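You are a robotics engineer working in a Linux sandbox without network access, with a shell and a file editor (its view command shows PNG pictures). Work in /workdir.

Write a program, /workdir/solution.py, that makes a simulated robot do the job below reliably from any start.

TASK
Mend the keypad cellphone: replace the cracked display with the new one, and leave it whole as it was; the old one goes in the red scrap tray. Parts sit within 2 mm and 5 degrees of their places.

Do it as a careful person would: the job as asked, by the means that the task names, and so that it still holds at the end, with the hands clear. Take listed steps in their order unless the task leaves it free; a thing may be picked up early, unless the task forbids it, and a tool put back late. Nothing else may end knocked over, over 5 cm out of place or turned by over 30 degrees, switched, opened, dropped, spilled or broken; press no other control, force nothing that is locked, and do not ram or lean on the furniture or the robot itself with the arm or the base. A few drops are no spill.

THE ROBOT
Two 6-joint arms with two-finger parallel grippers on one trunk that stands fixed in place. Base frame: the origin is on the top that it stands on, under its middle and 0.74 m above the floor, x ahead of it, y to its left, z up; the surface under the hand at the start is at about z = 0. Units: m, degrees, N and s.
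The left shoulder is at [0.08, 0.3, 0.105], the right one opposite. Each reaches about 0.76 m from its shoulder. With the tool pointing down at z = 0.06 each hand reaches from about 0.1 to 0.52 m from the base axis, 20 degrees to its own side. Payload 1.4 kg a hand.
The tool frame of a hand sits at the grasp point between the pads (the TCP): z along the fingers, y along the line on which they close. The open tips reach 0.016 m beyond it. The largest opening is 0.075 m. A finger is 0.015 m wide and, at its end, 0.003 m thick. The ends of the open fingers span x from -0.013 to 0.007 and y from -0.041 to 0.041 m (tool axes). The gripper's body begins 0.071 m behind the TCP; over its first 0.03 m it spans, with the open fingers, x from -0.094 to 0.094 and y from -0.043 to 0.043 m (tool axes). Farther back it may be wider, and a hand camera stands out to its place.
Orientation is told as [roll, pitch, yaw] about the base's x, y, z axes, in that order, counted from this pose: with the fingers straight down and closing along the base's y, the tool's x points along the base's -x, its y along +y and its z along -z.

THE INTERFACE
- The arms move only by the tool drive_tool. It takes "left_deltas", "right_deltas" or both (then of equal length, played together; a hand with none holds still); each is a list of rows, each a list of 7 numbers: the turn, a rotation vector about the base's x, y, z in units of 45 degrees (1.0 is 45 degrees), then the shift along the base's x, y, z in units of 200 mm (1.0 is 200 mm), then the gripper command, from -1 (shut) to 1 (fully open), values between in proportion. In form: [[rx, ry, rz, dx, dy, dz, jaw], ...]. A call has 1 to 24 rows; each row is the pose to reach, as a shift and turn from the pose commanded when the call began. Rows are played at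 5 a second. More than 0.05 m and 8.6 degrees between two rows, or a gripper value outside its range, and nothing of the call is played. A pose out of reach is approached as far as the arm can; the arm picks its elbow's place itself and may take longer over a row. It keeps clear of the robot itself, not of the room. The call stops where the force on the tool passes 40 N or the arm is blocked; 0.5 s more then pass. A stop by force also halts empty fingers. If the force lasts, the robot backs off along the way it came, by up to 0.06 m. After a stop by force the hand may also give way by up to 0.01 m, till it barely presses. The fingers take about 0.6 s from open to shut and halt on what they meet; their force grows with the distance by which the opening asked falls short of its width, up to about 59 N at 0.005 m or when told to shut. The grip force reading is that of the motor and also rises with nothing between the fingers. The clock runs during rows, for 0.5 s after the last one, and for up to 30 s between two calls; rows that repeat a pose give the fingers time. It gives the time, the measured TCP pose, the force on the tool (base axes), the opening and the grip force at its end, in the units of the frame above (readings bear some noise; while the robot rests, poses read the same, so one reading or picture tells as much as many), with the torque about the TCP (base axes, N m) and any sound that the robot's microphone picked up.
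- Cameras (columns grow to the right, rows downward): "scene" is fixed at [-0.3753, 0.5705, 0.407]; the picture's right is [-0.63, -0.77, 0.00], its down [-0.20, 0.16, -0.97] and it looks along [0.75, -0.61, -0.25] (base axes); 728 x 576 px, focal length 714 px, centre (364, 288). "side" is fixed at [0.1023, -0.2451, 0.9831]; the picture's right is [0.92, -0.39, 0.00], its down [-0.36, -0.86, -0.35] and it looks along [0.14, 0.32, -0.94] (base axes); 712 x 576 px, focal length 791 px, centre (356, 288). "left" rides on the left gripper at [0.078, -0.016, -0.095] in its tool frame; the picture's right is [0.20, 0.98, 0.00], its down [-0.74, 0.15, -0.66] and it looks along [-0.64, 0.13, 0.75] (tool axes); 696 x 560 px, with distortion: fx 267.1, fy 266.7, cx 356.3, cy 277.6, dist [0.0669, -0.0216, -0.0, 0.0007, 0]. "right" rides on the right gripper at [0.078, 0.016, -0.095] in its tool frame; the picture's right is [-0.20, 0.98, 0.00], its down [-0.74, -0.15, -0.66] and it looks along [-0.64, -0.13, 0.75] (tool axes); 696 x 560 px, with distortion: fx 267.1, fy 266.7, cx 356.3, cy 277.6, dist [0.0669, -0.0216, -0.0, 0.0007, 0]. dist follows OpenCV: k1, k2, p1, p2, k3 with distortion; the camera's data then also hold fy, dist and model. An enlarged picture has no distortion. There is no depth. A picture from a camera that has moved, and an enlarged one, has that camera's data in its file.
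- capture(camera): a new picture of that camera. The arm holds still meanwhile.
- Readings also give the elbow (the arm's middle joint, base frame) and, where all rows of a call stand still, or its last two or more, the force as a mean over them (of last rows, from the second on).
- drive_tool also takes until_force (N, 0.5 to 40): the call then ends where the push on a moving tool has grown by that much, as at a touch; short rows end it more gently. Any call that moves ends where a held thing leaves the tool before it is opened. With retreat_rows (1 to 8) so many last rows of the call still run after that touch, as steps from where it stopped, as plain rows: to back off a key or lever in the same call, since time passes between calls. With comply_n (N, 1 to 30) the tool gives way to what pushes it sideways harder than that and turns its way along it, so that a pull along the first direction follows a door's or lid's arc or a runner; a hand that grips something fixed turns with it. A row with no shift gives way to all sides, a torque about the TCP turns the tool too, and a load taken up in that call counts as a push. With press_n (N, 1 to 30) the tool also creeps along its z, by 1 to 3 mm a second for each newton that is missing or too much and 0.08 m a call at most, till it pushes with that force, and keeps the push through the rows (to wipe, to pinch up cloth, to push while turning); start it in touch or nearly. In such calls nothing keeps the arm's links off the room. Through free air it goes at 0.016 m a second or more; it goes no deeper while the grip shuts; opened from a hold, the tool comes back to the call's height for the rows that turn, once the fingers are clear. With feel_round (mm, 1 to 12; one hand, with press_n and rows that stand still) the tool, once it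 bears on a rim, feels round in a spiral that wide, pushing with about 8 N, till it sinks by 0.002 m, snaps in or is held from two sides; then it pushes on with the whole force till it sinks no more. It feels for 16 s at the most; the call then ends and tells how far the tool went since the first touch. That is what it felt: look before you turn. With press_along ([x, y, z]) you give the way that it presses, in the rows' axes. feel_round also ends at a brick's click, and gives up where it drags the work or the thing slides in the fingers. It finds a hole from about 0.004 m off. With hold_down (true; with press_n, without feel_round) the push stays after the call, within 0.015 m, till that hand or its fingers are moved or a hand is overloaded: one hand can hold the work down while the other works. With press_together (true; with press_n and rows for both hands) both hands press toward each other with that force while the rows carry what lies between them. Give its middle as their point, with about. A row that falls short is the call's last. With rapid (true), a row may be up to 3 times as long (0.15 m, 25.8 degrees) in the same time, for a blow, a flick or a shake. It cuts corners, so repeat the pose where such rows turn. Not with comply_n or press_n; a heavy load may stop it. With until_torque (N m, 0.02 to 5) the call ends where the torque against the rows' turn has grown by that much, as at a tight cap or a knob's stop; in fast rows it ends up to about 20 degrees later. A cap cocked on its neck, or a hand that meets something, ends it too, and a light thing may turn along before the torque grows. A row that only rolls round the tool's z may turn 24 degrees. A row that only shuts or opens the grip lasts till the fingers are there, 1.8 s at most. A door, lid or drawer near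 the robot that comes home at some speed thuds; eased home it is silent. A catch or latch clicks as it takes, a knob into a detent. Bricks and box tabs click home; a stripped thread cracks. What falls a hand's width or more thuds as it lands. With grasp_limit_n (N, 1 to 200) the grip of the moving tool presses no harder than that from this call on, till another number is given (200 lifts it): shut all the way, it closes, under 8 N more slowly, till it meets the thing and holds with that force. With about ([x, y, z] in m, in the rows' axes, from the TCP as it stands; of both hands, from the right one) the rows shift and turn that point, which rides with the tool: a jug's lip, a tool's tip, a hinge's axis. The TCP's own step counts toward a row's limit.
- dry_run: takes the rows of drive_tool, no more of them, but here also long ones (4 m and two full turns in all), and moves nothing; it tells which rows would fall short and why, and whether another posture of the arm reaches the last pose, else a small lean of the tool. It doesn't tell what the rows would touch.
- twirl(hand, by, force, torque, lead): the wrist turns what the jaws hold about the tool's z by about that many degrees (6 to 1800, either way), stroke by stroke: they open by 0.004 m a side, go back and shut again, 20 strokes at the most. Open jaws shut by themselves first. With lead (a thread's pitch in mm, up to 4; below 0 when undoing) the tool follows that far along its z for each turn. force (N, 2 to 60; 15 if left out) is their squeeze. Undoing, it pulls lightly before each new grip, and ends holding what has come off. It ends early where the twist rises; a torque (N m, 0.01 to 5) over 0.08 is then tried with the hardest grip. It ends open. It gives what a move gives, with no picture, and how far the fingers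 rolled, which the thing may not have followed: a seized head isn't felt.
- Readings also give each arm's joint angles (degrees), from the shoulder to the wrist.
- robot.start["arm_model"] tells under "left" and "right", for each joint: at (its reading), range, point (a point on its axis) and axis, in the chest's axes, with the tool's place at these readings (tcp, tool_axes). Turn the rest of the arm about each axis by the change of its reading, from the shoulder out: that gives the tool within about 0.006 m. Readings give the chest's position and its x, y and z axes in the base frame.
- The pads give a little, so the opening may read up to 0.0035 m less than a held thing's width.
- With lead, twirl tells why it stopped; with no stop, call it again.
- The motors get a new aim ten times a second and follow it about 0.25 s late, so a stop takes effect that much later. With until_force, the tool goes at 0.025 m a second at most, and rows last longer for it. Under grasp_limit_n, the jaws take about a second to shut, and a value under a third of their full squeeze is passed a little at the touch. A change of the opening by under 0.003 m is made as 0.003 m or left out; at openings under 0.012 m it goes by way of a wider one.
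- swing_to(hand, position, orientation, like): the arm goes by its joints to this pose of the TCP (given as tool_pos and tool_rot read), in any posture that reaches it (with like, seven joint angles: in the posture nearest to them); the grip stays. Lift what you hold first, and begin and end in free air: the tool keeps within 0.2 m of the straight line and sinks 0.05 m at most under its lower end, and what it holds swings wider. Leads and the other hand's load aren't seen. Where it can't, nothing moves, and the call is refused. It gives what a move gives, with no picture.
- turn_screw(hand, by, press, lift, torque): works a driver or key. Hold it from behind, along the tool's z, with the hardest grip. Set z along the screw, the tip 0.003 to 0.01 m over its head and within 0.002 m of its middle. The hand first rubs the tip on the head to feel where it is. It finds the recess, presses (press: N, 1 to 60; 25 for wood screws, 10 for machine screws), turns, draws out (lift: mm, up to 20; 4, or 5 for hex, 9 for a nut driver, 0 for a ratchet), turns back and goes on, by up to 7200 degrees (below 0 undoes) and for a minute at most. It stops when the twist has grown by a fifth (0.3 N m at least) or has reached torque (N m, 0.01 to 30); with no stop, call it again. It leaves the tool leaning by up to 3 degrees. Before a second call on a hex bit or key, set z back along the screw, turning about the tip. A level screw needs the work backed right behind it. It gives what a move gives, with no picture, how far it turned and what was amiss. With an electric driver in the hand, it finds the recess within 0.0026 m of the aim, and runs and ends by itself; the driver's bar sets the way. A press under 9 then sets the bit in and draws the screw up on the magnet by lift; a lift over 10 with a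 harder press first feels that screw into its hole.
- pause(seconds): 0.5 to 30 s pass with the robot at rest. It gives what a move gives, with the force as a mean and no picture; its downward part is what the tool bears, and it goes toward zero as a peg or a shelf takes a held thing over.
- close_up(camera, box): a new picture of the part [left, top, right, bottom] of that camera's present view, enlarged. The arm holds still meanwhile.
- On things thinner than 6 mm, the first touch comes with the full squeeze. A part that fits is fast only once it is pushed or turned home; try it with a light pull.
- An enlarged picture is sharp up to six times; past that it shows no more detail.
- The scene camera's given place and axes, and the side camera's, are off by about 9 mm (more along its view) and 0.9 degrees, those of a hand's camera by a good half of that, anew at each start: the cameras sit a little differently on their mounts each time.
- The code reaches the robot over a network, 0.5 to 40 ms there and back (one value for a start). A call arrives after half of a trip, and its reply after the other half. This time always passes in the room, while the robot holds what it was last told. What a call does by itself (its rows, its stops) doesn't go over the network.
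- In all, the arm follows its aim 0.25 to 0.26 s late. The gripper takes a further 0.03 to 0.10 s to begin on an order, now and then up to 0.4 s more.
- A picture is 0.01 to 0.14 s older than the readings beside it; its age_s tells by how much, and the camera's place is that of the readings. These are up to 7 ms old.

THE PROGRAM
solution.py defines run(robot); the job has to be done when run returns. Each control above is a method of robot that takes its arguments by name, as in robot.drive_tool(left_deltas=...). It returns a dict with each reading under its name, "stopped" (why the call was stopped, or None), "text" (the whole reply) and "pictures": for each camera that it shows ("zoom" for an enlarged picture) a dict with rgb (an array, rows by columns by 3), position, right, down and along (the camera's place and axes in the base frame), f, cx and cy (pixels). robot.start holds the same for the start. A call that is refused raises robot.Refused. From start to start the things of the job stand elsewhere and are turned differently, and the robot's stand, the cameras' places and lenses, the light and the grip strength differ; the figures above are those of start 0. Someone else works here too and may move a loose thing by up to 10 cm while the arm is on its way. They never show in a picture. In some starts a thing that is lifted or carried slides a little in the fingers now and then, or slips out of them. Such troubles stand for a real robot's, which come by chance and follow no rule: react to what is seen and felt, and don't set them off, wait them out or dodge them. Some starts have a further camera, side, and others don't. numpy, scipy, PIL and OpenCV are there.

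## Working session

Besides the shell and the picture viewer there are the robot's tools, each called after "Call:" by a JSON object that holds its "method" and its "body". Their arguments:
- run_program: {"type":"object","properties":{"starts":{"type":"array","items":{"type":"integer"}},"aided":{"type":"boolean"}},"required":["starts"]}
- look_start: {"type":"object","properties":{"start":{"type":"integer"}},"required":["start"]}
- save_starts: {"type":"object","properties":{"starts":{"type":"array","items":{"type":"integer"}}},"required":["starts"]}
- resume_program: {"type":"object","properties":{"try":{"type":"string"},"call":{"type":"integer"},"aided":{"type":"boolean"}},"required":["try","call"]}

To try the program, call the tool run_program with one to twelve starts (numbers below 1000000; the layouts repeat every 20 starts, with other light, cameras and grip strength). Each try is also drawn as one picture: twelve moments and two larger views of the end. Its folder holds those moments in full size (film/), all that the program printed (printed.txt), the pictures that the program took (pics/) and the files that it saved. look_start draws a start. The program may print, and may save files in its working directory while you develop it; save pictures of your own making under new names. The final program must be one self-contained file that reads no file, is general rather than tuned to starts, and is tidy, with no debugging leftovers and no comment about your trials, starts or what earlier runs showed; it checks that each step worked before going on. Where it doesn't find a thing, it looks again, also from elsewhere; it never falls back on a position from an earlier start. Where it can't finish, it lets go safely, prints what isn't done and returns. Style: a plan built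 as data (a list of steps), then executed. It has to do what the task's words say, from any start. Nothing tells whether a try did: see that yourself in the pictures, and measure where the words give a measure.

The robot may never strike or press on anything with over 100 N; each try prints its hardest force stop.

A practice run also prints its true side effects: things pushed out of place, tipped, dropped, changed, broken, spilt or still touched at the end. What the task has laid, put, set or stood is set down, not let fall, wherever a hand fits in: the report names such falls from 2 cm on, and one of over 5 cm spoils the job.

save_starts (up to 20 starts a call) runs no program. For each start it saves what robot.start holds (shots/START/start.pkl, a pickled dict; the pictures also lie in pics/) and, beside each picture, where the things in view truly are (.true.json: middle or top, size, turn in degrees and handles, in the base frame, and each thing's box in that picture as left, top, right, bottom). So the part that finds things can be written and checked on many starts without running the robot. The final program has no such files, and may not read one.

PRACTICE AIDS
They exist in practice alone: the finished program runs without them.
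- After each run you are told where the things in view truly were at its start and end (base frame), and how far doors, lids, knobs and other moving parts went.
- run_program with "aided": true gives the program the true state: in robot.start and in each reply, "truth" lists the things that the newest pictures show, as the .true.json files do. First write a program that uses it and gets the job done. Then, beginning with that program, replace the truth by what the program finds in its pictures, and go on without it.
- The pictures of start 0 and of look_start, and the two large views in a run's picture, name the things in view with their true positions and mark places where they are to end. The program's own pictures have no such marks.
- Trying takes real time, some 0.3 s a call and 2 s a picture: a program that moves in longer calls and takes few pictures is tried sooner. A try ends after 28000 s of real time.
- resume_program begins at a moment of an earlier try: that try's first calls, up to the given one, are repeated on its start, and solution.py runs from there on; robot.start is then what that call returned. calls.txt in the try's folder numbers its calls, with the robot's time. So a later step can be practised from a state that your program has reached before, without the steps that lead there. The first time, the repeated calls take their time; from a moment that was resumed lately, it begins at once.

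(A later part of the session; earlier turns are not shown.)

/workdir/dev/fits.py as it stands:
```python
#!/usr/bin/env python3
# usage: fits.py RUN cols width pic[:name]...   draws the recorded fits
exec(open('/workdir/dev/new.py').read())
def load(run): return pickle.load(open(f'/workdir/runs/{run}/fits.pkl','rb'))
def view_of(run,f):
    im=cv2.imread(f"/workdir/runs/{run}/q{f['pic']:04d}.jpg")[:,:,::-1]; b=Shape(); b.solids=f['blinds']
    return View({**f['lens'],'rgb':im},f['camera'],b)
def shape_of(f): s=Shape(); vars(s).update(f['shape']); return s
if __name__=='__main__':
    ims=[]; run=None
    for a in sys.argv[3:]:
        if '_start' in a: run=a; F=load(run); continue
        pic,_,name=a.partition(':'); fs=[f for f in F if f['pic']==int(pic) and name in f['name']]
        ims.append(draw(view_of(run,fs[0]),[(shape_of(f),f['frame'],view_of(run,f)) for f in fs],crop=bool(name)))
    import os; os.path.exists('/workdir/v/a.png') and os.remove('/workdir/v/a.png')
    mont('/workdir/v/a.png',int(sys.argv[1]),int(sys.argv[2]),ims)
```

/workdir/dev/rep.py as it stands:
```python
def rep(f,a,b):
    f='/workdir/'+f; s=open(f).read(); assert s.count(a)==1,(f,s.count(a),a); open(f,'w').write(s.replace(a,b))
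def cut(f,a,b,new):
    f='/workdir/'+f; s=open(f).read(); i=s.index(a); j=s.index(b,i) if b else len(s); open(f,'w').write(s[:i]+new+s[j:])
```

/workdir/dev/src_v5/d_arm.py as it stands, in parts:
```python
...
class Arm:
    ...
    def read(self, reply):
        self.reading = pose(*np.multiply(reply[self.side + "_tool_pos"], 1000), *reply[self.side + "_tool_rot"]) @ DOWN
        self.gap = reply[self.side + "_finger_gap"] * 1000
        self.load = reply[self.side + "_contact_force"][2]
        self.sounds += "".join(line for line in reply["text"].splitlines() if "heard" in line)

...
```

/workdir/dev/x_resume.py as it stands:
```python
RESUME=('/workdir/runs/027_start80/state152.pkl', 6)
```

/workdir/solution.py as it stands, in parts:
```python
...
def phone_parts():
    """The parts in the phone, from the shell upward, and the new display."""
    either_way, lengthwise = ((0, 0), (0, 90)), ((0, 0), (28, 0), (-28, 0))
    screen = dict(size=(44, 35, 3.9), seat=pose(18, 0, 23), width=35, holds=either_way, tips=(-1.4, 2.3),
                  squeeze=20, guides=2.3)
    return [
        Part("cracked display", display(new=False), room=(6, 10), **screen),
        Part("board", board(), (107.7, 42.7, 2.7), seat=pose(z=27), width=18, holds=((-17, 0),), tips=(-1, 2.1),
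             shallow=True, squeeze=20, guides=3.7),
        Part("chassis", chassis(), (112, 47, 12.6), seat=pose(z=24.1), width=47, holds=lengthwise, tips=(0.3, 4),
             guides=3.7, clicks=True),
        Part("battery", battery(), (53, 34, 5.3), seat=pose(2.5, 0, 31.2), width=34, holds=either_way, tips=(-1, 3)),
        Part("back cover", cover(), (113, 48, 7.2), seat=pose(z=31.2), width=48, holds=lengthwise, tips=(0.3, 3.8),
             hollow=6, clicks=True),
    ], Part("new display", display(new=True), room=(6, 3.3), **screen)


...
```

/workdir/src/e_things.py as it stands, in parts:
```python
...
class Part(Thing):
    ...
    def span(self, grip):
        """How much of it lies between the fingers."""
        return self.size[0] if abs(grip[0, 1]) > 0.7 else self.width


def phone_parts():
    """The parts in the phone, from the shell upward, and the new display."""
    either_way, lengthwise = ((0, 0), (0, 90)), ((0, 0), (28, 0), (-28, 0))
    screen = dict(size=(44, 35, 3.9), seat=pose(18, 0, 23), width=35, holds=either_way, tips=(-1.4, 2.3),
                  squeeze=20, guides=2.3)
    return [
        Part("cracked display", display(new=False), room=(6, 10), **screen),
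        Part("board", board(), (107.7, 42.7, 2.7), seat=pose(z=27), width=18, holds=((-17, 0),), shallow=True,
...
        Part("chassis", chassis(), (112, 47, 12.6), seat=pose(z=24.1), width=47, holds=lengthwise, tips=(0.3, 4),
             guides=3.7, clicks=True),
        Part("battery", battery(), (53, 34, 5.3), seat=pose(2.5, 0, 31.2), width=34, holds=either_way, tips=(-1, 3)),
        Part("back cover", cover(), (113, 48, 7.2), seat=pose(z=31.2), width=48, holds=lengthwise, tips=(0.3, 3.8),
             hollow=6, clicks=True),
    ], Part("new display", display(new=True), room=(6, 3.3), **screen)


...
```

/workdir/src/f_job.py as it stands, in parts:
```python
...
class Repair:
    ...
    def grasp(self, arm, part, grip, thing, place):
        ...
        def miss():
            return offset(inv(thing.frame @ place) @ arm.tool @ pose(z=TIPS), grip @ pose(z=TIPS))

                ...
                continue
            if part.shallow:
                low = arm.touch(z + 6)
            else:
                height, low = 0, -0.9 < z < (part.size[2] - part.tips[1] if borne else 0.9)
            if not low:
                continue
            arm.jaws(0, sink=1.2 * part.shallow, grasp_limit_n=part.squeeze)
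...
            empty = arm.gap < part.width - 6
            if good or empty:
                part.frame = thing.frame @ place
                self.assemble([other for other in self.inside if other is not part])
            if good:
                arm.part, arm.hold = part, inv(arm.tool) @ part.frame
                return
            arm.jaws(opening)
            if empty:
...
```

```bash
cd /workdir && awk '$1>=263 && $1<=312' runs/028_start80/log.txt | grep -v truth | cut -c1-215; python3 dev/fits.py 2 700 028_start80 258 267 309 311
```

```text
 263   search q263 board 1.00/272 moved [1.90 0.89 0.01 0.04 -0.07 -0.24] at [312.84 287.84 11.99 -2.49 13.65 -98.26] 0.4s
 264    l 10x[-0.65 0.02 -12.82 0.01 0.10 0.31]  T [316.00 301.20 38.53 -2.13 14.65 -97.84] F [-0.7, -0.7, 2.0] gap 25.0  
 265   track q265 board 1.00/257 moved [-0.92 -0.26 -0.55 -0.11 -0.15 0.31] at [312.70 288.89 11.68 -2.52 13.52 -97.93] 0.0s
 266    l 10x[-0.53 -1.24 -0.18 -1.05 0.47 -0.02]  T [315.30 300.40 38.23 -2.32 13.45 -97.89] F [-0.2, -0.3, 1.3] gap 25.0  
 267   track q267 board 1.00/260 moved [-0.03 0.03 -0.08 0.02 0.00 -0.10] at [312.74 288.93 11.61 -2.53 13.51 -98.03] 0.0s
 268    l 20x[0.00 0.00 -11.97 0.00 0.00 0.00] {'until_force': 5} T [315.20 299.40 29.03 -2.42 13.56 -98.09] F [-2.9, 1.3, 1.7] gap 25.0 stopped in row 20 (left hand): the force on the tool changed by as much as was
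 269    l 20x[0.00 0.00 -11.97 0.00 0.00 0.00] {'until_force': 5} T [315.30 299.30 28.93 -2.72 13.75 -98.20] F [-3.0, 2.8, 1.1] gap 25.0 stopped in row 7 (left hand): the force on the tool changed by as much as was 
 270    l 3x[0.00 0.00 -1.20 0.00 0.00 0.00] {'grasp_limit_n': 20} T [315.70 300.20 28.93 -2.52 13.65 -98.00] F [2.9, -1.4, 3.4] gap 17.1  
 271    l 3x[0.00 0.00 0.00 0.00 0.00 0.00]  T [315.50 300.40 29.33 -2.52 13.85 -98.11] F [0.1, -0.8, -0.3] gap 25.1  
 272    l 10x[-0.10 -0.40 8.66 -0.26 0.03 0.03]  T [314.90 299.30 37.93 -2.41 13.17 -97.88] F [-0.5, 1.0, 1.5] gap 25.1  
 273   track q273 board 1.00/255 moved [0.27 0.42 0.24 -0.07 0.02 -0.26] at [313.12 288.57 11.76 -2.66 13.52 -98.30] 0.0s
 274    l 20x[0.00 0.00 -11.69 0.00 0.00 0.00] {'until_force': 5} T [314.70 299.80 28.83 -2.31 13.27 -97.78] F [-0.7, -0.8, 4.0] gap 25.1 stopped in row 20 (left hand): the force on the tool changed by as much as wa
 275    l 20x[0.00 0.00 -11.69 0.00 0.00 0.00] {'until_force': 5} T [314.80 298.70 28.93 -2.42 13.36 -98.08] F [-3.0, 1.2, 2.1] gap 25.1 stopped in row 6 (left hand): the force on the tool changed by as much as was 
 276    l 3x[0.00 0.00 -1.20 0.00 0.00 0.00] {'grasp_limit_n': 20} T [315.10 299.70 28.93 -2.52 13.36 -97.98] F [-2.3, 1.4, 1.7] gap 17.1  
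 277    l 3x[0.00 0.00 0.00 0.00 0.00 0.00]  T [315.30 300.00 29.03 -2.41 13.26 -97.88] F [2.0, -2.1, 1.0] gap 25.0  
 278    l 10x[0.30 -0.39 9.11 0.22 0.13 -0.28]  T [315.80 299.00 38.43 -2.62 13.65 -98.30] F [-0.9, 0.6, 0.0] gap 25.1  
 279   track q279 board 1.00/262 moved [-0.52 -0.54 -0.32 0.06 0.12 -0.06] at [312.65 289.22 11.60 -2.61 13.63 -98.37] 0.0s
 280    l 20x[0.00 0.00 -12.54 0.00 0.00 0.00] {'until_force': 5} T [315.40 299.50 29.13 -2.72 13.65 -98.20] F [-1.5, -0.7, 3.2] gap 25.1 stopped in row 20 (left hand): the force on the tool changed by as much as wa
 281    l 20x[0.00 0.00 -12.54 0.00 0.00 0.00] {'until_force': 5} T [316.10 299.20 28.83 -2.72 13.65 -98.20] F [-3.0, 0.9, 0.2] gap 25.1 stopped in row 6 (left hand): the force on the tool changed by as much as was 
 282    l 3x[0.00 0.00 -1.20 0.00 0.00 0.00] {'grasp_limit_n': 20} T [315.60 298.90 28.43 -2.72 13.65 -98.30] F [-3.4, 1.3, 3.1] gap 17.2  
 283    l 3x[0.00 0.00 0.00 0.00 0.00 0.00]  T [315.70 299.30 29.03 -2.62 13.75 -98.30] F [0.1, -0.7, 0.4] gap 25.1  
 284    l 10x[-0.23 0.49 8.97 -0.06 0.01 -0.04]  T [315.90 299.90 37.63 -2.41 13.16 -97.98] F [-0.4, 0.2, 1.8] gap 25.2  
 285   track q285 board 1.00/263 moved [-0.29 0.12 0.08 0.04 -0.02 -0.58] at [312.81 289.46 11.74 -2.72 13.59 -98.96] 0.0s
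 286    l 20x[0.00 0.00 -11.47 0.00 0.00 0.00] {'until_force': 5} T [315.10 299.00 28.93 -2.61 13.35 -98.28] F [0.8, 0.3, 2.3] gap 25.2 stopped in row 19 (left hand): the force on the tool changed by as much as was 
 287    l 20x[0.00 0.00 -11.47 0.00 0.00 0.00] {'until_force': 5} T [315.40 299.00 28.93 -2.72 13.45 -98.39] F [0.7, -1.2, 2.9] gap 25.2 stopped in row 7 (left hand): the force on the tool changed by as much as was 
 288    l 3x[0.00 0.00 -1.20 0.00 0.00 0.00] {'grasp_limit_n': 20} T [315.50 300.00 28.63 -2.62 13.44 -98.29] F [1.7, -1.9, 4.9] gap 17.1  
 289    l 3x[0.00 0.00 0.00 0.00 0.00 0.00]  T [315.40 300.60 29.23 -2.62 13.54 -98.19] F [0.2, -0.4, -0.6] gap 25.1  
 290    l 10x[0.12 -0.21 8.91 0.05 0.05 -0.69]  T [314.40 299.60 37.63 -2.71 13.52 -98.89] F [1.8, -0.5, 1.4] gap 25.1  
 291   track q291 board 0.99/248 moved [-0.51 0.55 0.36 -0.09 0.11 0.67] at [313.43 289.78 12.18 -2.65 13.73 -98.29] 0.0s
 292    l 20x[0.00 0.00 -11.14 0.00 0.00 0.00] {'until_force': 5} T [315.40 300.00 29.13 -2.61 13.42 -98.79] F [-1.7, -1.3, 1.1] gap 25.1 stopped in row 20 (left hand): the force on the tool changed by as much as wa
 293    l 20x[0.00 0.00 -11.14 0.00 0.00 0.00] {'until_force': 5} T [315.40 299.30 28.93 -2.61 13.52 -98.89] F [-2.4, 1.3, 0.9] gap 25.1 stopped in row 8 (left hand): the force on the tool changed by as much as was 
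 294    l 3x[0.00 0.00 -1.20 0.00 0.00 0.00] {'grasp_limit_n': 20} T [315.70 299.50 28.73 -2.71 13.52 -98.89] F [-2.3, 0.3, 4.4] gap 17.1  
 295    l 3x[0.00 0.00 0.00 0.00 0.00 0.00]  T [315.60 300.10 29.23 -2.72 13.61 -98.90] F [0.9, -0.7, 0.0] gap 25.1  
 296    l 10x[0.29 0.25 9.38 0.04 -0.04 0.54]  T [316.40 299.80 38.43 -2.42 13.54 -98.39] F [0.1, -0.2, 1.2] gap 25.1  
 297   track q297 board 1.00/262 moved [0.10 -0.26 -0.14 0.04 -0.04 -0.69] at [313.16 289.76 12.03 -2.78 13.66 -98.99] 0.0s
 298    l 20x[0.00 0.00 -12.05 0.00 0.00 0.00] {'until_force': 5} T [315.80 301.00 29.03 -2.52 13.64 -98.20] F [-3.0, 0.4, -0.4] gap 25.1 stopped in row 20 (left hand): the force on the tool changed by as much as wa
 299    l 20x[0.00 0.00 -12.05 0.00 0.00 0.00] {'until_force': 5} T [315.90 300.60 29.03 -2.62 13.63 -98.40] F [-3.7, 0.1, 0.3] gap 25.1 stopped in row 8 (left hand): the force on the tool changed by as much as was 
 300    l 3x[0.00 0.00 -1.20 0.00 0.00 0.00] {'grasp_limit_n': 20} T [315.90 299.80 28.83 -2.62 13.63 -98.60] F [-1.5, 0.4, 2.4] gap 17.1  
 301    l 3x[0.00 0.00 0.00 0.00 0.00 0.00]  T [315.90 300.30 28.83 -2.62 13.73 -98.50] F [-0.3, 0.5, 3.0] gap 25.0  
 302    l 10x[0.05 0.10 9.62 -0.01 0.10 -0.39]  T [316.20 299.90 38.53 -2.62 13.62 -98.90] F [0.6, -0.9, 1.7] gap 25.1  
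 303   track q303 board 1.00/262 moved [-0.34 0.17 -0.12 -0.05 0.04 0.09] at [313.37 290.09 11.98 -2.81 13.70 -98.91] 0.0s
 304    l 20x[0.00 0.00 -12.23 0.00 0.00 0.00] {'until_force': 5} T [315.70 300.40 29.13 -2.62 13.62 -98.80] F [-3.6, -0.2, -1.9] gap 25.1 stopped in row 20 (left hand): the force on the tool changed by as much as w
 305    l 20x[0.00 0.00 -12.23 0.00 0.00 0.00] {'until_force': 5} T [315.90 300.40 29.03 -2.82 13.71 -98.90] F [0.1, -2.4, 1.3] gap 25.1 stopped in row 6 (left hand): the force on the tool changed by as much as was 
 306    l 3x[0.00 0.00 -1.20 0.00 0.00 0.00] {'grasp_limit_n': 20} T [316.20 300.20 28.73 -2.91 13.52 -98.79] F [1.3, -2.5, 6.3] gap 17.1  
 307    l 3x[0.00 0.00 0.00 0.00 0.00 0.00]  T [315.80 300.80 29.23 -2.72 13.61 -98.80] F [-0.3, 0.4, 1.0] gap 25.1  
 308    l 10x[0.23 0.00 9.17 0.06 0.04 -0.05]  T [316.20 300.10 38.13 -2.61 13.52 -98.79] F [-0.4, -0.3, 0.8] gap 25.1  
 309   track q309 board 0.58/258 moved [-0.41 0.77 -3.58 1.41 -4.17 1.20] at [314.16 291.23 8.57 -1.07 9.59 -97.49] 0.0s
 310    l 10x[0.03 3.76 -3.60 -4.09 -0.90 0.77]  T [316.00 303.10 35.53 -1.18 9.64 -97.52] F [-0.1, 1.1, 2.1] gap 25.1  
 311   track q311 board 0.75/253 moved [0.23 -0.21 1.66 0.94 -5.98 -1.40] at [313.92 290.76 10.17 -0.35 3.58 -98.77] 0.0s
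 311 !! Trouble('the left hand is far from its goal')
 311 == recover  t=498.8
 312    l 5x[0.00 0.00 44.47 -0.00 -0.00 0.00]  T [317.00 303.00 77.03 -1.28 9.64 -97.52] F [0.1, -1.3, -2.3] gap 25.1  
 312 == put_in board t=500.4
 312 -- pick_up board left t=500.4
 312 -- grasp left board board t=500.4
```

View /workdir/v/a.png

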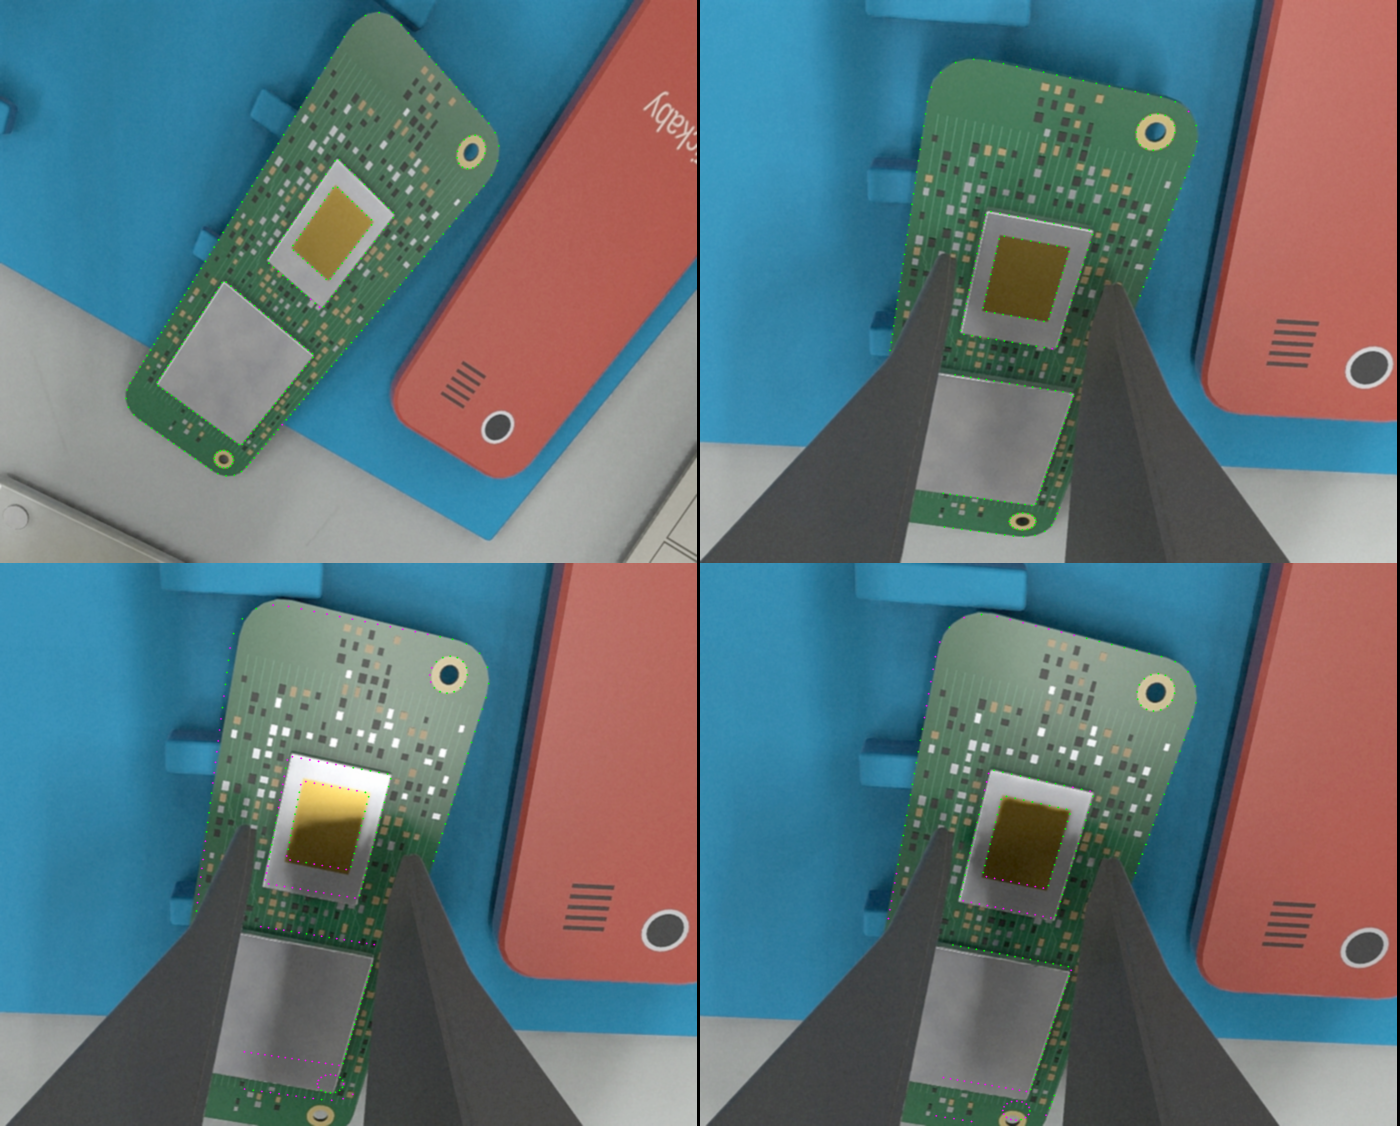

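```bash
cd /workdir && python3 - <<'E'
exec(open('dev/rep.py').read())
rep('src/f_job.py','''            good = abs(arm.gap + 1 - part.span(grip)) < 1.5 and miss()[2] > part.tips[0] - part.tips[1] + 0.9
''','''            deep = not part.shallow and miss()[2] < part.tips[0] - part.tips[1] + 0.9
            good = abs(arm.gap + 1 - part.span(grip)) < 1.5 and not deep
''')
open('dev/x_resume.py','w').write("RESUME=('/workdir/runs/028_start80/state258.pkl', 8)\n")
E
dev/mk.sh dev/x_resume.py; sed -n '255,260p' runs/028_start80/calls.txt | cut -c1-150
```

```text
1343 solution.py
255 396.9 s drive_tool
256 398.7 s drive_tool
257 398.7 s capture
258 400.4 s close_up
259 403.0 s drive_tool
260 403.0 s close_up
```

Call:
{"method": "resume_program", "body": {"try": "028_start80", "call": 258, "aided": true}}

```text
start 80: the program ran to its end; ended at 598 s after 130 calls; force stops 0; side effects: none; picture: runs/029_start80/film.png
truly, at the start (base frame, m): new display middle [0.192, 0.005, 0.014], turned -107.0 degrees; grey chassis middle [0.305, 0.11, 0.031], turned -90.0 degrees; red back cover middle [0.305, 0.11, 0.035], turned -90.0 degrees; scrap top [0.365, -0.12, 0.004], turned -90.0 degrees; ribbed parts rest middle [0.3, 0.335, 0.006], turned -90.0 degrees; leaflet middle [0.567, 0.212, 0.133], turned -77.0 degrees; red scrap tray middle [0.365, -0.12, 0.013], turned -90.0 degrees; spare part rest middle [0.192, 0.005, 0.006], turned -107.0 degrees
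truly, at the end (base frame, m): new display middle [0.305, 0.092, 0.025], turned -90.0 degrees; long green board middle [0.306, 0.111, 0.029], turned -90.0 degrees; white battery middle [0.305, 0.107, 0.034], turned -91.0 degrees; grey chassis middle [0.305, 0.11, 0.031], turned -90.0 degrees; red back cover middle [0.305, 0.11, 0.035], turned -90.0 degrees; cracked display middle [0.362, -0.119, 0.006], turned 90.0 degrees; scrap top [0.363, -0.12, 0.004], turned -90.0 degrees; ribbed parts rest middle [0.3, 0.335, 0.006], turned -90.0 degrees; red scrap tray middle [0.363, -0.12, 0.013], turned -90.0 degrees; leaflet middle [0.567, 0.212, 0.133], turned -77.0 degrees; spare part rest middle [0.192, 0.005, 0.006], turned -107.0 degrees
260 put_in board !! the board is not where it was
The new display is in, the phone is whole again, and the cracked display lies in the scrap tray.
calls 388 t 597.9 cpu 19
```

```bash
cd /workdir && awk '$1>=258 && $1<=300' runs/029_start80/log.txt | cut -c1-200 | grep -v '^ *[0-9]*    [lr] [^3]' | head -40
```

```text
 258 == put_in board t=0
 258 -- pick_up board left t=0
 258 -- grasp left board board t=0
 260   search q260 board 0.24/326 moved [12.18 27.49 -17.56 7.13 -15.86 98.82] at [336.61 278.14 -9.19 22.00 -15.09 -2.85] 0.5s
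 260 !! Lost('the board is not where it was')
 260 truth new display [305.0, 92.0, 25.0] -90.0 0; long green board [300.0, 96.0, 30.0] -67.0 3; white battery [200.0, 209.0, 3.0] -90.0 0; grey chassis [264.0, 465.0, 6.0] 0.0 0; red back cover [375
 260 == recover  t=403.8
 260 -- find_again board t=403.8
 260 -- find board   t=403.8
 262   search q262 board 0.93/260 moved [154.70 -116.44 26.98 -1.09 -1.75 -4.27] at [299.85 98.50 26.98 -1.09 -1.75 -66.92] 0.4s
 262   search q262 board 0.93/260 moved [154.63 -116.41 13.03 -1.06 -1.74 -4.28] at [299.84 98.57 27.03 -1.06 -1.74 -66.93] 0.4s
 262   search q262 board 0.93/260 moved [154.56 -116.38 -0.91 -1.02 -1.72 -4.28] at [299.84 98.64 27.09 -1.02 -1.72 -66.93] 0.4s
 263   search q263 board 0.97/260 moved [1.67 -0.80 -1.75 -0.51 -0.43 0.30] at [299.75 96.66 25.35 -1.58 -2.17 -66.62] 0.4s
 263 truth new display [305.0, 92.0, 25.0] -90.0 0; long green board [300.0, 96.0, 30.0] -67.0 3; white battery [200.0, 209.0, 3.0] -90.0 0; grey chassis [264.0, 465.0, 6.0] 0.0 0; red back cover [375
 263 == put_in board t=406.8
 263 -- pick_up board left t=406.8
 263 -- grasp left board board t=406.8
 265   search q265 board 0.99/295 moved [6.49 -3.54 1.25 0.63 -0.54 0.04] at [299.09 89.36 26.94 -0.95 -2.71 -66.56] 0.5s
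 268   search q268 board 0.99/265 moved [0.16 0.53 0.60 -0.03 -0.01 0.14] at [299.64 89.45 27.53 -0.99 -2.72 -66.43] 0.3s
 270   track q270 board 0.98/254 moved [0.34 -0.50 -0.35 -0.03 -0.04 -0.02] at [299.32 88.93 27.21 -1.01 -2.75 -66.44] 0.0s
 272   track q272 board 0.99/263 moved [-0.18 0.07 -0.04 -0.09 -0.01 -0.01] at [299.31 89.12 27.16 -1.11 -2.77 -66.46] 0.0s
 275    l 3x[0.00 0.00 -1.20 0.00 0.00 0.00] {'grasp_limit_n': 20} T [292.40 106.40 43.03 -1.03 -2.53 -66.24] F [-2.8, 1.3, 1.1] gap 17.2  
 277   search q277 board 0.98/183 moved [-0.05 0.37 -0.20 0.33 -0.04 0.29] at [299.18 88.95 39.69 -0.80 -2.90 -66.37] 0.1s
 277 HOLD board [-0.75 0.06 -0.23 -0.24 0.27 -0.07] tilt [0.18 2.44 0.00] shift [0.00 0.00 -3.17]
 277 -- guide_in board t=429.1
 280   search q280 board 0.99/183 moved [0.14 0.09 -0.17 0.24 -0.12 0.03] at [302.37 99.69 50.22 -0.25 -0.85 -89.06] 0.2s
 280   search q280 phone 0.91/352 moved [-0.86 0.44 0.37 -0.18 0.24 -0.34] at [304.12 103.02 0.37 -0.18 0.24 -89.84] 0.8s
 283   search q283 board 0.99/183 moved [-0.26 -0.11 0.35 -0.07 0.19 0.05] at [302.53 104.65 41.51 0.03 0.36 -89.75] 0.2s
 283   search q283 phone 0.87/313 moved [-0.14 0.13 -1.19 -0.06 0.10 0.05] at [304.47 102.88 -1.19 -0.06 0.10 -89.79] 0.5s
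 285   search q285 board 1.00/183 moved [0.07 0.06 -0.13 -0.09 -0.11 -0.05] at [306.76 103.83 32.19 0.39 0.73 -90.01] 0.1s
 285   track q285 phone 0.86/335 moved [-0.09 0.28 0.07 0.10 -0.31 0.30] at [304.82 102.87 0.07 0.10 -0.31 -89.49] 0.0s
 285 MISS board [-0.77 2.01 5.12 0.29 1.03 -0.53] hold [-0.69 0.05 -0.27 -0.31 0.31 -0.10]
 287   search q287 board 0.99/183 moved [-0.02 -0.04 0.07 -0.05 0.04 -0.00] at [305.01 103.72 32.42 -0.26 -0.01 -89.78] 0.1s
 287   track q287 phone 0.85/335 moved [-0.28 -0.03 0.08 -0.04 -0.05 -0.06] at [304.70 103.41 0.08 -0.04 -0.05 -89.55] 0.0s
 287 MISS board [-0.27 0.29 5.35 -0.22 0.04 -0.24] hold [-0.68 0.08 -0.35 -0.26 0.27 -0.10]
 290   search q290 board 0.99/183 moved [0.05 0.01 -0.09 0.11 0.09 -0.01] at [304.13 103.49 27.35 -0.10 0.13 -89.80] 0.1s
 290   track q290 phone 0.84/345 moved [0.61 -0.27 0.33 -0.01 0.06 -0.00] at [304.47 102.84 0.33 -0.01 0.06 -89.55] 0.0s
 290 MISS board [-0.67 -0.34 0.03 -0.10 0.07 -0.24] hold [-0.75 0.10 -0.28 -0.37 0.19 -0.09]
 291    l 3x[0.00 0.00 0.00 0.00 0.00 0.00]  T [303.60 121.60 44.17 -0.66 0.26 -89.78] F [-2.5, 1.1, -0.8] gap 30.1  
 292 -- seated board t=451.7
```

```bash
cd /workdir && python3 - <<'E'
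exec(open('dev/rep.py').read())
rep('src/f_job.py','''            deep = not part.shallow and miss()[2] < part.tips[0] - part.tips[1] + 0.9
            good = abs(arm.gap + 1 - part.span(grip)) < 1.5 and not deep
''','''            good = abs(arm.gap + 1 - part.span(grip)) < 1.5 and miss()[2] > part.tips[0] - part.tips[1] + 0.9
''')
rep('src/e_things.py','''holds=((-17, 0),), tips=(-1, 2.1),
             shallow=True, squeeze=20, guides=3.7),''','''holds=((-17, 0),), shallow=True,
             tips=(-np.inf, 2.1), squeeze=20, guides=3.7),''')
E
dev/mk.sh
```

```text
1341 solution.py
```

Call:
{"method": "run_program", "body": {"starts": [86,87,88,89,90,91,92,93,94,95,96,97], "aided": true}}

```text
start 86: the program ran to its end; ended at 548 s after 371 calls; force stops 0; side effects: none; picture: runs/030_start86/film.png
truly, at the start (base frame, m): new display middle [0.227, 0.094, 0.014], turned -116.0 degrees; grey chassis middle [0.355, 0.16, 0.031], turned -90.0 degrees; red back cover middle [0.355, 0.16, 0.035], turned -90.0 degrees; scrap top [0.415, -0.07, 0.004], turned -90.0 degrees; ribbed parts rest middle [0.35, 0.385, 0.006], turned -90.0 degrees; red scrap tray middle [0.415, -0.07, 0.013], turned -90.0 degrees; leaflet middle [0.625, 0.124, 0.133], turned -104.0 degrees; spare part rest middle [0.227, 0.094, 0.006], turned -116.0 degrees
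truly, at the end (base frame, m): new display middle [0.355, 0.142, 0.025], turned -90.0 degrees; grey chassis middle [0.355, 0.16, 0.031], turned -90.0 degrees; red back cover middle [0.355, 0.16, 0.035], turned -90.0 degrees; cracked display middle [0.418, -0.066, 0.006], turned 90.0 degrees; scrap top [0.415, -0.07, 0.004], turned -90.0 degrees; ribbed parts rest middle [0.35, 0.385, 0.006], turned -90.0 degrees; spare part rest middle [0.227, 0.094, 0.006], turned -116.0 degrees; red scrap tray middle [0.415, -0.07, 0.013], turned -90.0 degrees; leaflet middle [0.625, 0.124, 0.133], turned -104.0 degrees
The new display is in, the phone is whole again, and the cracked display lies in the scrap tray.
calls 371 t 547.6 cpu 56

start 87: the program ran to its end; ended at 576 s after 370 calls; force stops 0; side effects: none; picture: runs/030_start87/film.png
truly, at the start (base frame, m): new display middle [0.203, -0.103, 0.014], turned -60.0 degrees; grey chassis middle [0.355, 0.06, 0.031], turned -90.0 degrees; red back cover middle [0.355, 0.06, 0.035], turned -90.0 degrees; scrap top [0.415, -0.17, 0.004], turned -90.0 degrees; ribbed parts rest middle [0.35, 0.285, 0.006], turned -90.0 degrees; red scrap tray middle [0.415, -0.17, 0.013], turned -90.0 degrees; spare part rest middle [0.203, -0.103, 0.006], turned -60.0 degrees; leaflet middle [0.648, 0.113, 0.133], turned -92.0 degrees
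truly, at the end (base frame, m): new display middle [0.355, 0.042, 0.025], turned -90.0 degrees; grey chassis middle [0.355, 0.06, 0.031], turned -90.0 degrees; red back cover middle [0.355, 0.06, 0.035], turned -90.0 degrees; cracked display middle [0.418, -0.17, 0.006], turned 90.0 degrees; scrap top [0.415, -0.17, 0.004], turned -90.0 degrees; ribbed parts rest middle [0.35, 0.285, 0.006], turned -90.0 degrees; red scrap tray middle [0.415, -0.17, 0.013], turned -90.0 degrees; spare part rest middle [0.203, -0.103, 0.006], turned -60.0 degrees; leaflet middle [0.648, 0.113, 0.133], turned -92.0 degrees
The new display is in, the phone is whole again, and the cracked display lies in the scrap tray.
calls 370 t 575.7 cpu 60

start 88: the program ran to its end; ended at 565 s after 375 calls; force stops 0; side effects: none; picture: runs/030_start88/film.png
truly, at the start (base frame, m): new display middle [0.204, -0.001, 0.014], turned -81.0 degrees; grey chassis middle [0.305, 0.11, 0.031], turned -90.0 degrees; red back cover middle [0.305, 0.11, 0.035], turned -90.0 degrees; scrap top [0.365, -0.12, 0.004], turned -90.0 degrees; ribbed parts rest middle [0.3, 0.335, 0.006], turned -90.0 degrees; red scrap tray middle [0.365, -0.12, 0.013], turned -90.0 degrees; leaflet middle [0.584, 0.02, 0.133], turned -77.0 degrees; spare part rest middle [0.204, -0.001, 0.006], turned -81.0 degrees
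truly, at the end (base frame, m): new display middle [0.305, 0.092, 0.025], turned -90.0 degrees; grey chassis middle [0.305, 0.11, 0.031], turned -90.0 degrees; red back cover middle [0.305, 0.11, 0.035], turned -90.0 degrees; cracked display middle [0.368, -0.12, 0.006], turned -90.0 degrees; scrap top [0.365, -0.12, 0.004], turned -90.0 degrees; ribbed parts rest middle [0.3, 0.335, 0.006], turned -90.0 degrees; red scrap tray middle [0.365, -0.12, 0.013], turned -90.0 degrees; spare part rest middle [0.204, -0.001, 0.006], turned -81.0 degrees; leaflet middle [0.584, 0.02, 0.133], turned -77.0 degrees
The new display is in, the phone is whole again, and the cracked display lies in the scrap tray.
calls 375 t 564.5 cpu 58

start 89: the program ran to its end; ended at 577 s after 369 calls; force stops 0; side effects: none; picture: runs/030_start89/film.png
truly, at the start (base frame, m): new display middle [0.191, 0.083, 0.014], turned -65.0 degrees; grey chassis middle [0.355, 0.21, 0.031], turned -90.0 degrees; red back cover middle [0.355, 0.21, 0.035], turned -90.0 degrees; scrap top [0.415, -0.02, 0.004], turned -90.0 degrees; ribbed parts rest middle [0.35, 0.435, 0.006], turned -90.0 degrees; leaflet middle [0.641, 0.19, 0.133], turned -87.0 degrees; red scrap tray middle [0.415, -0.02, 0.013], turned -90.0 degrees; spare part rest middle [0.191, 0.083, 0.006], turned -65.0 degrees
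truly, at the end (base frame, m): new display middle [0.355, 0.192, 0.025], turned -90.0 degrees; grey chassis middle [0.355, 0.21, 0.031], turned -90.0 degrees; red back cover middle [0.355, 0.21, 0.035], turned -90.0 degrees; cracked display middle [0.418, -0.017, 0.006], turned -90.0 degrees; scrap top [0.415, -0.02, 0.004], turned -90.0 degrees; ribbed parts rest middle [0.35, 0.435, 0.006], turned -90.0 degrees; spare part rest middle [0.191, 0.083, 0.006], turned -65.0 degrees; leaflet middle [0.641, 0.19, 0.133], turned -87.0 degrees; red scrap tray middle [0.415, -0.02, 0.013], turned -90.0 degrees
The new display is in, the phone is whole again, and the cracked display lies in the scrap tray.
calls 369 t 577.2 cpu 56

start 90: the program ran to its end; ended at 573 s after 368 calls; force stops 0; side effects: none; picture: runs/030_start90/film.png
truly, at the start (base frame, m): new display middle [0.184, -0.141, 0.014], turned -119.0 degrees; grey chassis middle [0.305, 0.06, 0.031], turned -90.0 degrees; red back cover middle [0.305, 0.06, 0.035], turned -90.0 degrees; scrap top [0.365, -0.17, 0.004], turned -90.0 degrees; ribbed parts rest middle [0.3, 0.285, 0.006], turned -90.0 degrees; red scrap tray middle [0.365, -0.17, 0.013], turned -90.0 degrees; leaflet middle [0.558, 0.136, 0.133], turned -91.0 degrees; spare part rest middle [0.184, -0.141, 0.006], turned -119.0 degrees
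truly, at the end (base frame, m): new display middle [0.305, 0.042, 0.025], turned -90.0 degrees; grey chassis middle [0.305, 0.06, 0.031], turned -90.0 degrees; red back cover middle [0.305, 0.06, 0.035], turned -90.0 degrees; cracked display middle [0.365, -0.171, 0.006], turned 90.0 degrees; scrap top [0.365, -0.17, 0.004], turned -90.0 degrees; ribbed parts rest middle [0.3, 0.285, 0.006], turned -90.0 degrees; red scrap tray middle [0.365, -0.17, 0.013], turned -90.0 degrees; spare part rest middle [0.184, -0.141, 0.006], turned -119.0 degrees; leaflet middle [0.558, 0.136, 0.133], turned -91.0 degrees
The new display is in, the phone is whole again, and the cracked display lies in the scrap tray.
calls 368 t 572.7 cpu 60

start 91: the program ran to its end; ended at 586 s after 386 calls; force stops 0; side effects: none; picture: runs/030_start91/film.png
truly, at the start (base frame, m): new display middle [0.285, -0.15, 0.014], turned -76.0 degrees; grey chassis middle [0.355, 0.01, 0.031], turned -90.0 degrees; red back cover middle [0.355, 0.01, 0.035], turned -90.0 degrees; scrap top [0.415, -0.22, 0.004], turned -90.0 degrees; red scrap tray middle [0.415, -0.22, 0.013], turned -90.0 degrees; ribbed parts rest middle [0.35, 0.235, 0.006], turned -90.0 degrees; spare part rest middle [0.285, -0.15, 0.006], turned -76.0 degrees; leaflet middle [0.606, 0.131, 0.133], turned -98.0 degrees
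truly, at the end (base frame, m): new display middle [0.355, -0.008, 0.025], turned -90.0 degrees; grey chassis middle [0.355, 0.01, 0.031], turned -90.0 degrees; red back cover middle [0.355, 0.01, 0.035], turned -90.0 degrees; cracked display middle [0.418, -0.22, 0.006], turned 90.0 degrees; scrap top [0.415, -0.22, 0.004], turned -90.0 degrees; ribbed parts rest middle [0.35, 0.235, 0.006], turned -90.0 degrees; red scrap tray middle [0.415, -0.22, 0.013], turned -90.0 degrees; spare part rest middle [0.285, -0.15, 0.006], turned -76.0 degrees; leaflet middle [0.606, 0.131, 0.133], turned -98.0 degrees
The new display is in, the phone is whole again, and the cracked display lies in the scrap tray.
calls 386 t 586.1 cpu 62

start 92: the program ran to its end; ended at 567 s after 358 calls; force stops 0; side effects: none; picture: runs/030_start92/film.png
truly, at the start (base frame, m): new display middle [0.134, -0.021, 0.014], turned -54.0 degrees; grey chassis middle [0.255, 0.06, 0.031], turned -90.0 degrees; red back cover middle [0.255, 0.06, 0.035], turned -90.0 degrees; scrap top [0.315, -0.17, 0.004], turned -90.0 degrees; red scrap tray middle [0.315, -0.17, 0.013], turned -90.0 degrees; ribbed parts rest middle [0.25, 0.285, 0.006], turned -90.0 degrees; leaflet middle [0.488, 0.045, 0.133], turned -92.0 degrees; spare part rest middle [0.134, -0.021, 0.006], turned -54.0 degrees
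truly, at the end (base frame, m): new display middle [0.255, 0.042, 0.025], turned -90.0 degrees; grey chassis middle [0.255, 0.06, 0.031], turned -90.0 degrees; red back cover middle [0.255, 0.06, 0.035], turned -90.0 degrees; cracked display middle [0.315, -0.168, 0.006], turned -90.0 degrees; scrap top [0.315, -0.17, 0.004], turned -90.0 degrees; ribbed parts rest middle [0.25, 0.285, 0.006], turned -90.0 degrees; red scrap tray middle [0.315, -0.17, 0.013], turned -90.0 degrees; leaflet middle [0.488, 0.045, 0.133], turned -92.0 degrees; spare part rest middle [0.134, -0.021, 0.006], turned -54.0 degrees
The new display is in, the phone is whole again, and the cracked display lies in the scrap tray.
calls 358 t 567.1 cpu 57

start 93: the program ran to its end; ended at 538 s after 347 calls; force stops 0; side effects: none; picture: runs/030_start93/film.png
truly, at the start (base frame, m): new display middle [0.136, 0.044, 0.014], turned -101.0 degrees; grey chassis middle [0.255, 0.11, 0.031], turned -90.0 degrees; red back cover middle [0.255, 0.11, 0.035], turned -90.0 degrees; scrap top [0.315, -0.12, 0.004], turned -90.0 degrees; leaflet middle [0.545, 0.2, 0.133], turned -92.0 degrees; ribbed parts rest middle [0.25, 0.335, 0.006], turned -90.0 degrees; red scrap tray middle [0.315, -0.12, 0.013], turned -90.0 degrees; spare part rest middle [0.136, 0.044, 0.006], turned -101.0 degrees
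truly, at the end (base frame, m): new display middle [0.255, 0.092, 0.025], turned -90.0 degrees; grey chassis middle [0.255, 0.11, 0.031], turned -90.0 degrees; red back cover middle [0.255, 0.11, 0.035], turned -90.0 degrees; cracked display middle [0.314, -0.119, 0.006], turned -90.0 degrees; scrap top [0.315, -0.12, 0.004], turned -90.0 degrees; ribbed parts rest middle [0.25, 0.335, 0.006], turned -90.0 degrees; red scrap tray middle [0.315, -0.12, 0.013], turned -90.0 degrees; leaflet middle [0.545, 0.2, 0.133], turned -92.0 degrees; spare part rest middle [0.136, 0.044, 0.006], turned -101.0 degrees
The new display is in, the phone is whole again, and the cracked display lies in the scrap tray.
calls 347 t 538.5 cpu 58

start 94: the program ran to its end; ended at 517 s after 344 calls; force stops 0; side effects: none; picture: runs/030_start94/film.png
truly, at the start (base frame, m): new display middle [0.232, -0.067, 0.014], turned -75.0 degrees; grey chassis middle [0.355, 0.11, 0.031], turned -90.0 degrees; red back cover middle [0.355, 0.11, 0.035], turned -90.0 degrees; scrap top [0.415, -0.12, 0.004], turned -90.0 degrees; ribbed parts rest middle [0.35, 0.335, 0.006], turned -90.0 degrees; red scrap tray middle [0.415, -0.12, 0.013], turned -90.0 degrees; spare part rest middle [0.232, -0.067, 0.006], turned -75.0 degrees; leaflet middle [0.634, 0.042, 0.133], turned -88.0 degrees
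truly, at the end (base frame, m): new display middle [0.355, 0.092, 0.025], turned -90.0 degrees; grey chassis middle [0.355, 0.11, 0.031], turned -90.0 degrees; red back cover middle [0.355, 0.11, 0.035], turned -90.0 degrees; cracked display middle [0.415, -0.118, 0.006], turned -90.0 degrees; scrap top [0.415, -0.12, 0.004], turned -90.0 degrees; ribbed parts rest middle [0.35, 0.335, 0.006], turned -90.0 degrees; red scrap tray middle [0.415, -0.12, 0.013], turned -90.0 degrees; spare part rest middle [0.232, -0.067, 0.006], turned -74.0 degrees; leaflet middle [0.634, 0.042, 0.133], turned -88.0 degrees
The new display is in, the phone is whole again, and the cracked display lies in the scrap tray.
calls 344 t 516.9 cpu 58

start 95: the program ran to its end; ended at 515 s after 338 calls; force stops 0; side effects: none; picture: runs/030_start95/film.png
truly, at the start (base frame, m): new display middle [0.184, 0.037, 0.014], turned -120.0 degrees; grey chassis middle [0.305, 0.11, 0.031], turned -90.0 degrees; red back cover middle [0.305, 0.11, 0.035], turned -90.0 degrees; scrap top [0.365, -0.12, 0.004], turned -90.0 degrees; ribbed parts rest middle [0.3, 0.335, 0.006], turned -90.0 degrees; leaflet middle [0.565, 0.158, 0.133], turned -96.0 degrees; red scrap tray middle [0.365, -0.12, 0.013], turned -90.0 degrees; spare part rest middle [0.184, 0.037, 0.006], turned -120.0 degrees
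truly, at the end (base frame, m): new display middle [0.305, 0.092, 0.025], turned -90.0 degrees; grey chassis middle [0.305, 0.11, 0.031], turned -90.0 degrees; red back cover middle [0.305, 0.11, 0.035], turned -90.0 degrees; cracked display middle [0.368, -0.119, 0.006], turned -90.0 degrees; scrap top [0.365, -0.12, 0.004], turned -90.0 degrees; ribbed parts rest middle [0.3, 0.335, 0.006], turned -90.0 degrees; red scrap tray middle [0.365, -0.12, 0.013], turned -90.0 degrees; leaflet middle [0.565, 0.158, 0.133], turned -96.0 degrees; spare part rest middle [0.184, 0.037, 0.006], turned -120.0 degrees
The new display is in, the phone is whole again, and the cracked display lies in the scrap tray.
calls 338 t 515.5 cpu 54

start 96: the program ran to its end; ended at 565 s after 362 calls; force stops 0; side effects: none; picture: runs/030_start96/film.png
truly, at the start (base frame, m): new display middle [0.121, -0.026, 0.014], turned -69.0 degrees; grey chassis middle [0.305, 0.06, 0.031], turned -90.0 degrees; red back cover middle [0.305, 0.06, 0.035], turned -90.0 degrees; scrap top [0.365, -0.17, 0.004], turned -90.0 degrees; ribbed parts rest middle [0.3, 0.285, 0.006], turned -90.0 degrees; red scrap tray middle [0.365, -0.17, 0.013], turned -90.0 degrees; leaflet middle [0.606, 0.095, 0.133], turned -86.0 degrees; spare part rest middle [0.121, -0.026, 0.006], turned -69.0 degrees
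truly, at the end (base frame, m): new display middle [0.305, 0.042, 0.025], turned -90.0 degrees; grey chassis middle [0.305, 0.06, 0.031], turned -90.0 degrees; red back cover middle [0.305, 0.06, 0.035], turned -90.0 degrees; cracked display middle [0.366, -0.172, 0.006], turned 90.0 degrees; scrap top [0.365, -0.17, 0.004], turned -90.0 degrees; ribbed parts rest middle [0.3, 0.285, 0.006], turned -90.0 degrees; red scrap tray middle [0.365, -0.17, 0.013], turned -90.0 degrees; leaflet middle [0.606, 0.095, 0.133], turned -86.0 degrees; spare part rest middle [0.121, -0.026, 0.006], turned -69.0 degrees
The new display is in, the phone is whole again, and the cracked display lies in the scrap tray.
calls 362 t 565.4 cpu 61

start 97: the program ran to its end; ended at 572 s after 373 calls; force stops 0; side effects: none; picture: runs/030_start97/film.png
truly, at the start (base frame, m): new display middle [0.189, -0.057, 0.014], turned -116.0 degrees; grey chassis middle [0.305, 0.06, 0.031], turned -90.0 degrees; red back cover middle [0.305, 0.06, 0.035], turned -90.0 degrees; scrap top [0.365, -0.17, 0.004], turned -90.0 degrees; ribbed parts rest middle [0.3, 0.285, 0.006], turned -90.0 degrees; red scrap tray middle [0.365, -0.17, 0.013], turned -90.0 degrees; leaflet middle [0.57, 0.009, 0.133], turned -92.0 degrees; spare part rest middle [0.189, -0.057, 0.006], turned -116.0 degrees
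truly, at the end (base frame, m): new display middle [0.305, 0.042, 0.025], turned -89.0 degrees; long green board middle [0.306, 0.06, 0.029], turned -90.0 degrees; grey chassis middle [0.305, 0.06, 0.031], turned -90.0 degrees; red back cover middle [0.305, 0.06, 0.035], turned -90.0 degrees; cracked display middle [0.365, -0.17, 0.006], turned 90.0 degrees; scrap top [0.365, -0.17, 0.004], turned -90.0 degrees; ribbed parts rest middle [0.3, 0.285, 0.006], turned -90.0 degrees; red scrap tray middle [0.365, -0.17, 0.013], turned -90.0 degrees; spare part rest middle [0.189, -0.057, 0.006], turned -116.0 degrees; leaflet middle [0.57, 0.009, 0.133], turned -92.0 degrees
234 put_in board !! the board slipped from the fingers
The new display is in, the phone is whole again, and the cracked display lies in the scrap tray.
calls 373 t 571.8 cpu 60
```

```bash
cd /workdir && python3 dev/digest.py 030; df -h /workdir | tail -1; du -sh runs
```

```text
86 tilt 5 grasp 5 2 4 1 2 4 3 1 4 3 3 | guide 4+0 6+1 2+1 4+1 2+1 | seat 0.5/0.5 0.8/0.7 0.6/0.7 1.0/0.9 0.4/1.2 | low ribb64 |
87 tilt 2 grasp 3 3 3 2 4 2 2 2 4 2 4 | guide 2+1 9+1 2+1 2+1 4+1 | seat 0.3/1.0 0.6/1.2 1.4/0.8 1.0/1.3 0.9/2.7 | low ribb67 |
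88 tilt 4 grasp 4 3 3 2 2 3 8 1 3 3 3 | guide 4+2 5+1 4+1 4+1 3+1 | seat 0.8/0.5 0.8/0.7 1.3/0.9 0.5/1.1 0.5/0.3 | low |
89 tilt 1 grasp 4 3 2 1 3 3 3 1 3 2 4 | guide 2+1 2+1 3+1 5+1 3+1 | seat 0.3/0.9 0.6/1.1 1.0/0.6 0.6/0.9 0.5/1.1 | low |
90 tilt 1 grasp 2 3 4 1 3 3 4 2 3 3 3 | guide 4+1 3+1 3+1 5+1 4+1 | seat 0.7/0.9 1.0/0.9 0.8/0.6 1.1/0.9 0.6/1.0 | low |
91 tilt 2 grasp 9 2 4 2 2 3 3 2 3 2 3 | guide 7+2 4+1 3+1 2+1 4+1 | seat 1.8/1.2 0.5/1.0 0.3/1.1 0.2/1.2 0.7/0.6 | low |
92 tilt 1 grasp 2 2 3 2 4 2 2 1 3 4 3 | guide 5+0 3+1 3+1 3+1 3+1 | seat 0.4/0.3 1.4/0.5 1.2/0.4 0.4/0.9 1.3/0.7 | low |
93 tilt 2 grasp 2 3 2 1 2 3 2 2 3 2 2 | guide 2+1 4+1 3+1 3+1 2+1 | seat 0.4/1.0 0.2/0.6 0.6/0.5 0.7/1.4 0.6/0.5 | low |
94 tilt 3 grasp 3 3 4 2 2 3 2 1 2 3 2 | guide 2+1 4+1 2+1 2+1 1+1 | seat 0.4/0.6 0.4/0.7 0.5/0.6 0.3/0.8 0.4/0.5 | low ribb65 |
95 tilt 4 grasp 4 3 2 1 2 2 2 1 2 3 2 | guide 3+1 3+1 2+1 1+1 4+1 | seat 0.8/1.0 0.0/0.8 0.4/1.0 0.8/1.1 0.8/1.2 | low |
96 tilt 5 grasp 2 2 2 2 2 3 3 1 2 3 3 | guide 2+1 4+1 5+1 3+1 5+1 | seat 0.1/0.5 0.4/0.7 0.3/0.6 0.8/0.7 0.3/1.1 | low ribb67 |
97 tilt 2 grasp 5 3 2 1 2 3 5 1 1 3 3 3 | guide 2+1 3+1 1+1 5+1 4+1 | seat 0.3/0.3 1.6/0.9 0.5/0.7 0.3/1.0 0.6/0.8 | low | 234:board slipped from the fingers
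/dev/vda        252G   12G   71G  14% /
9.3G	runs
```

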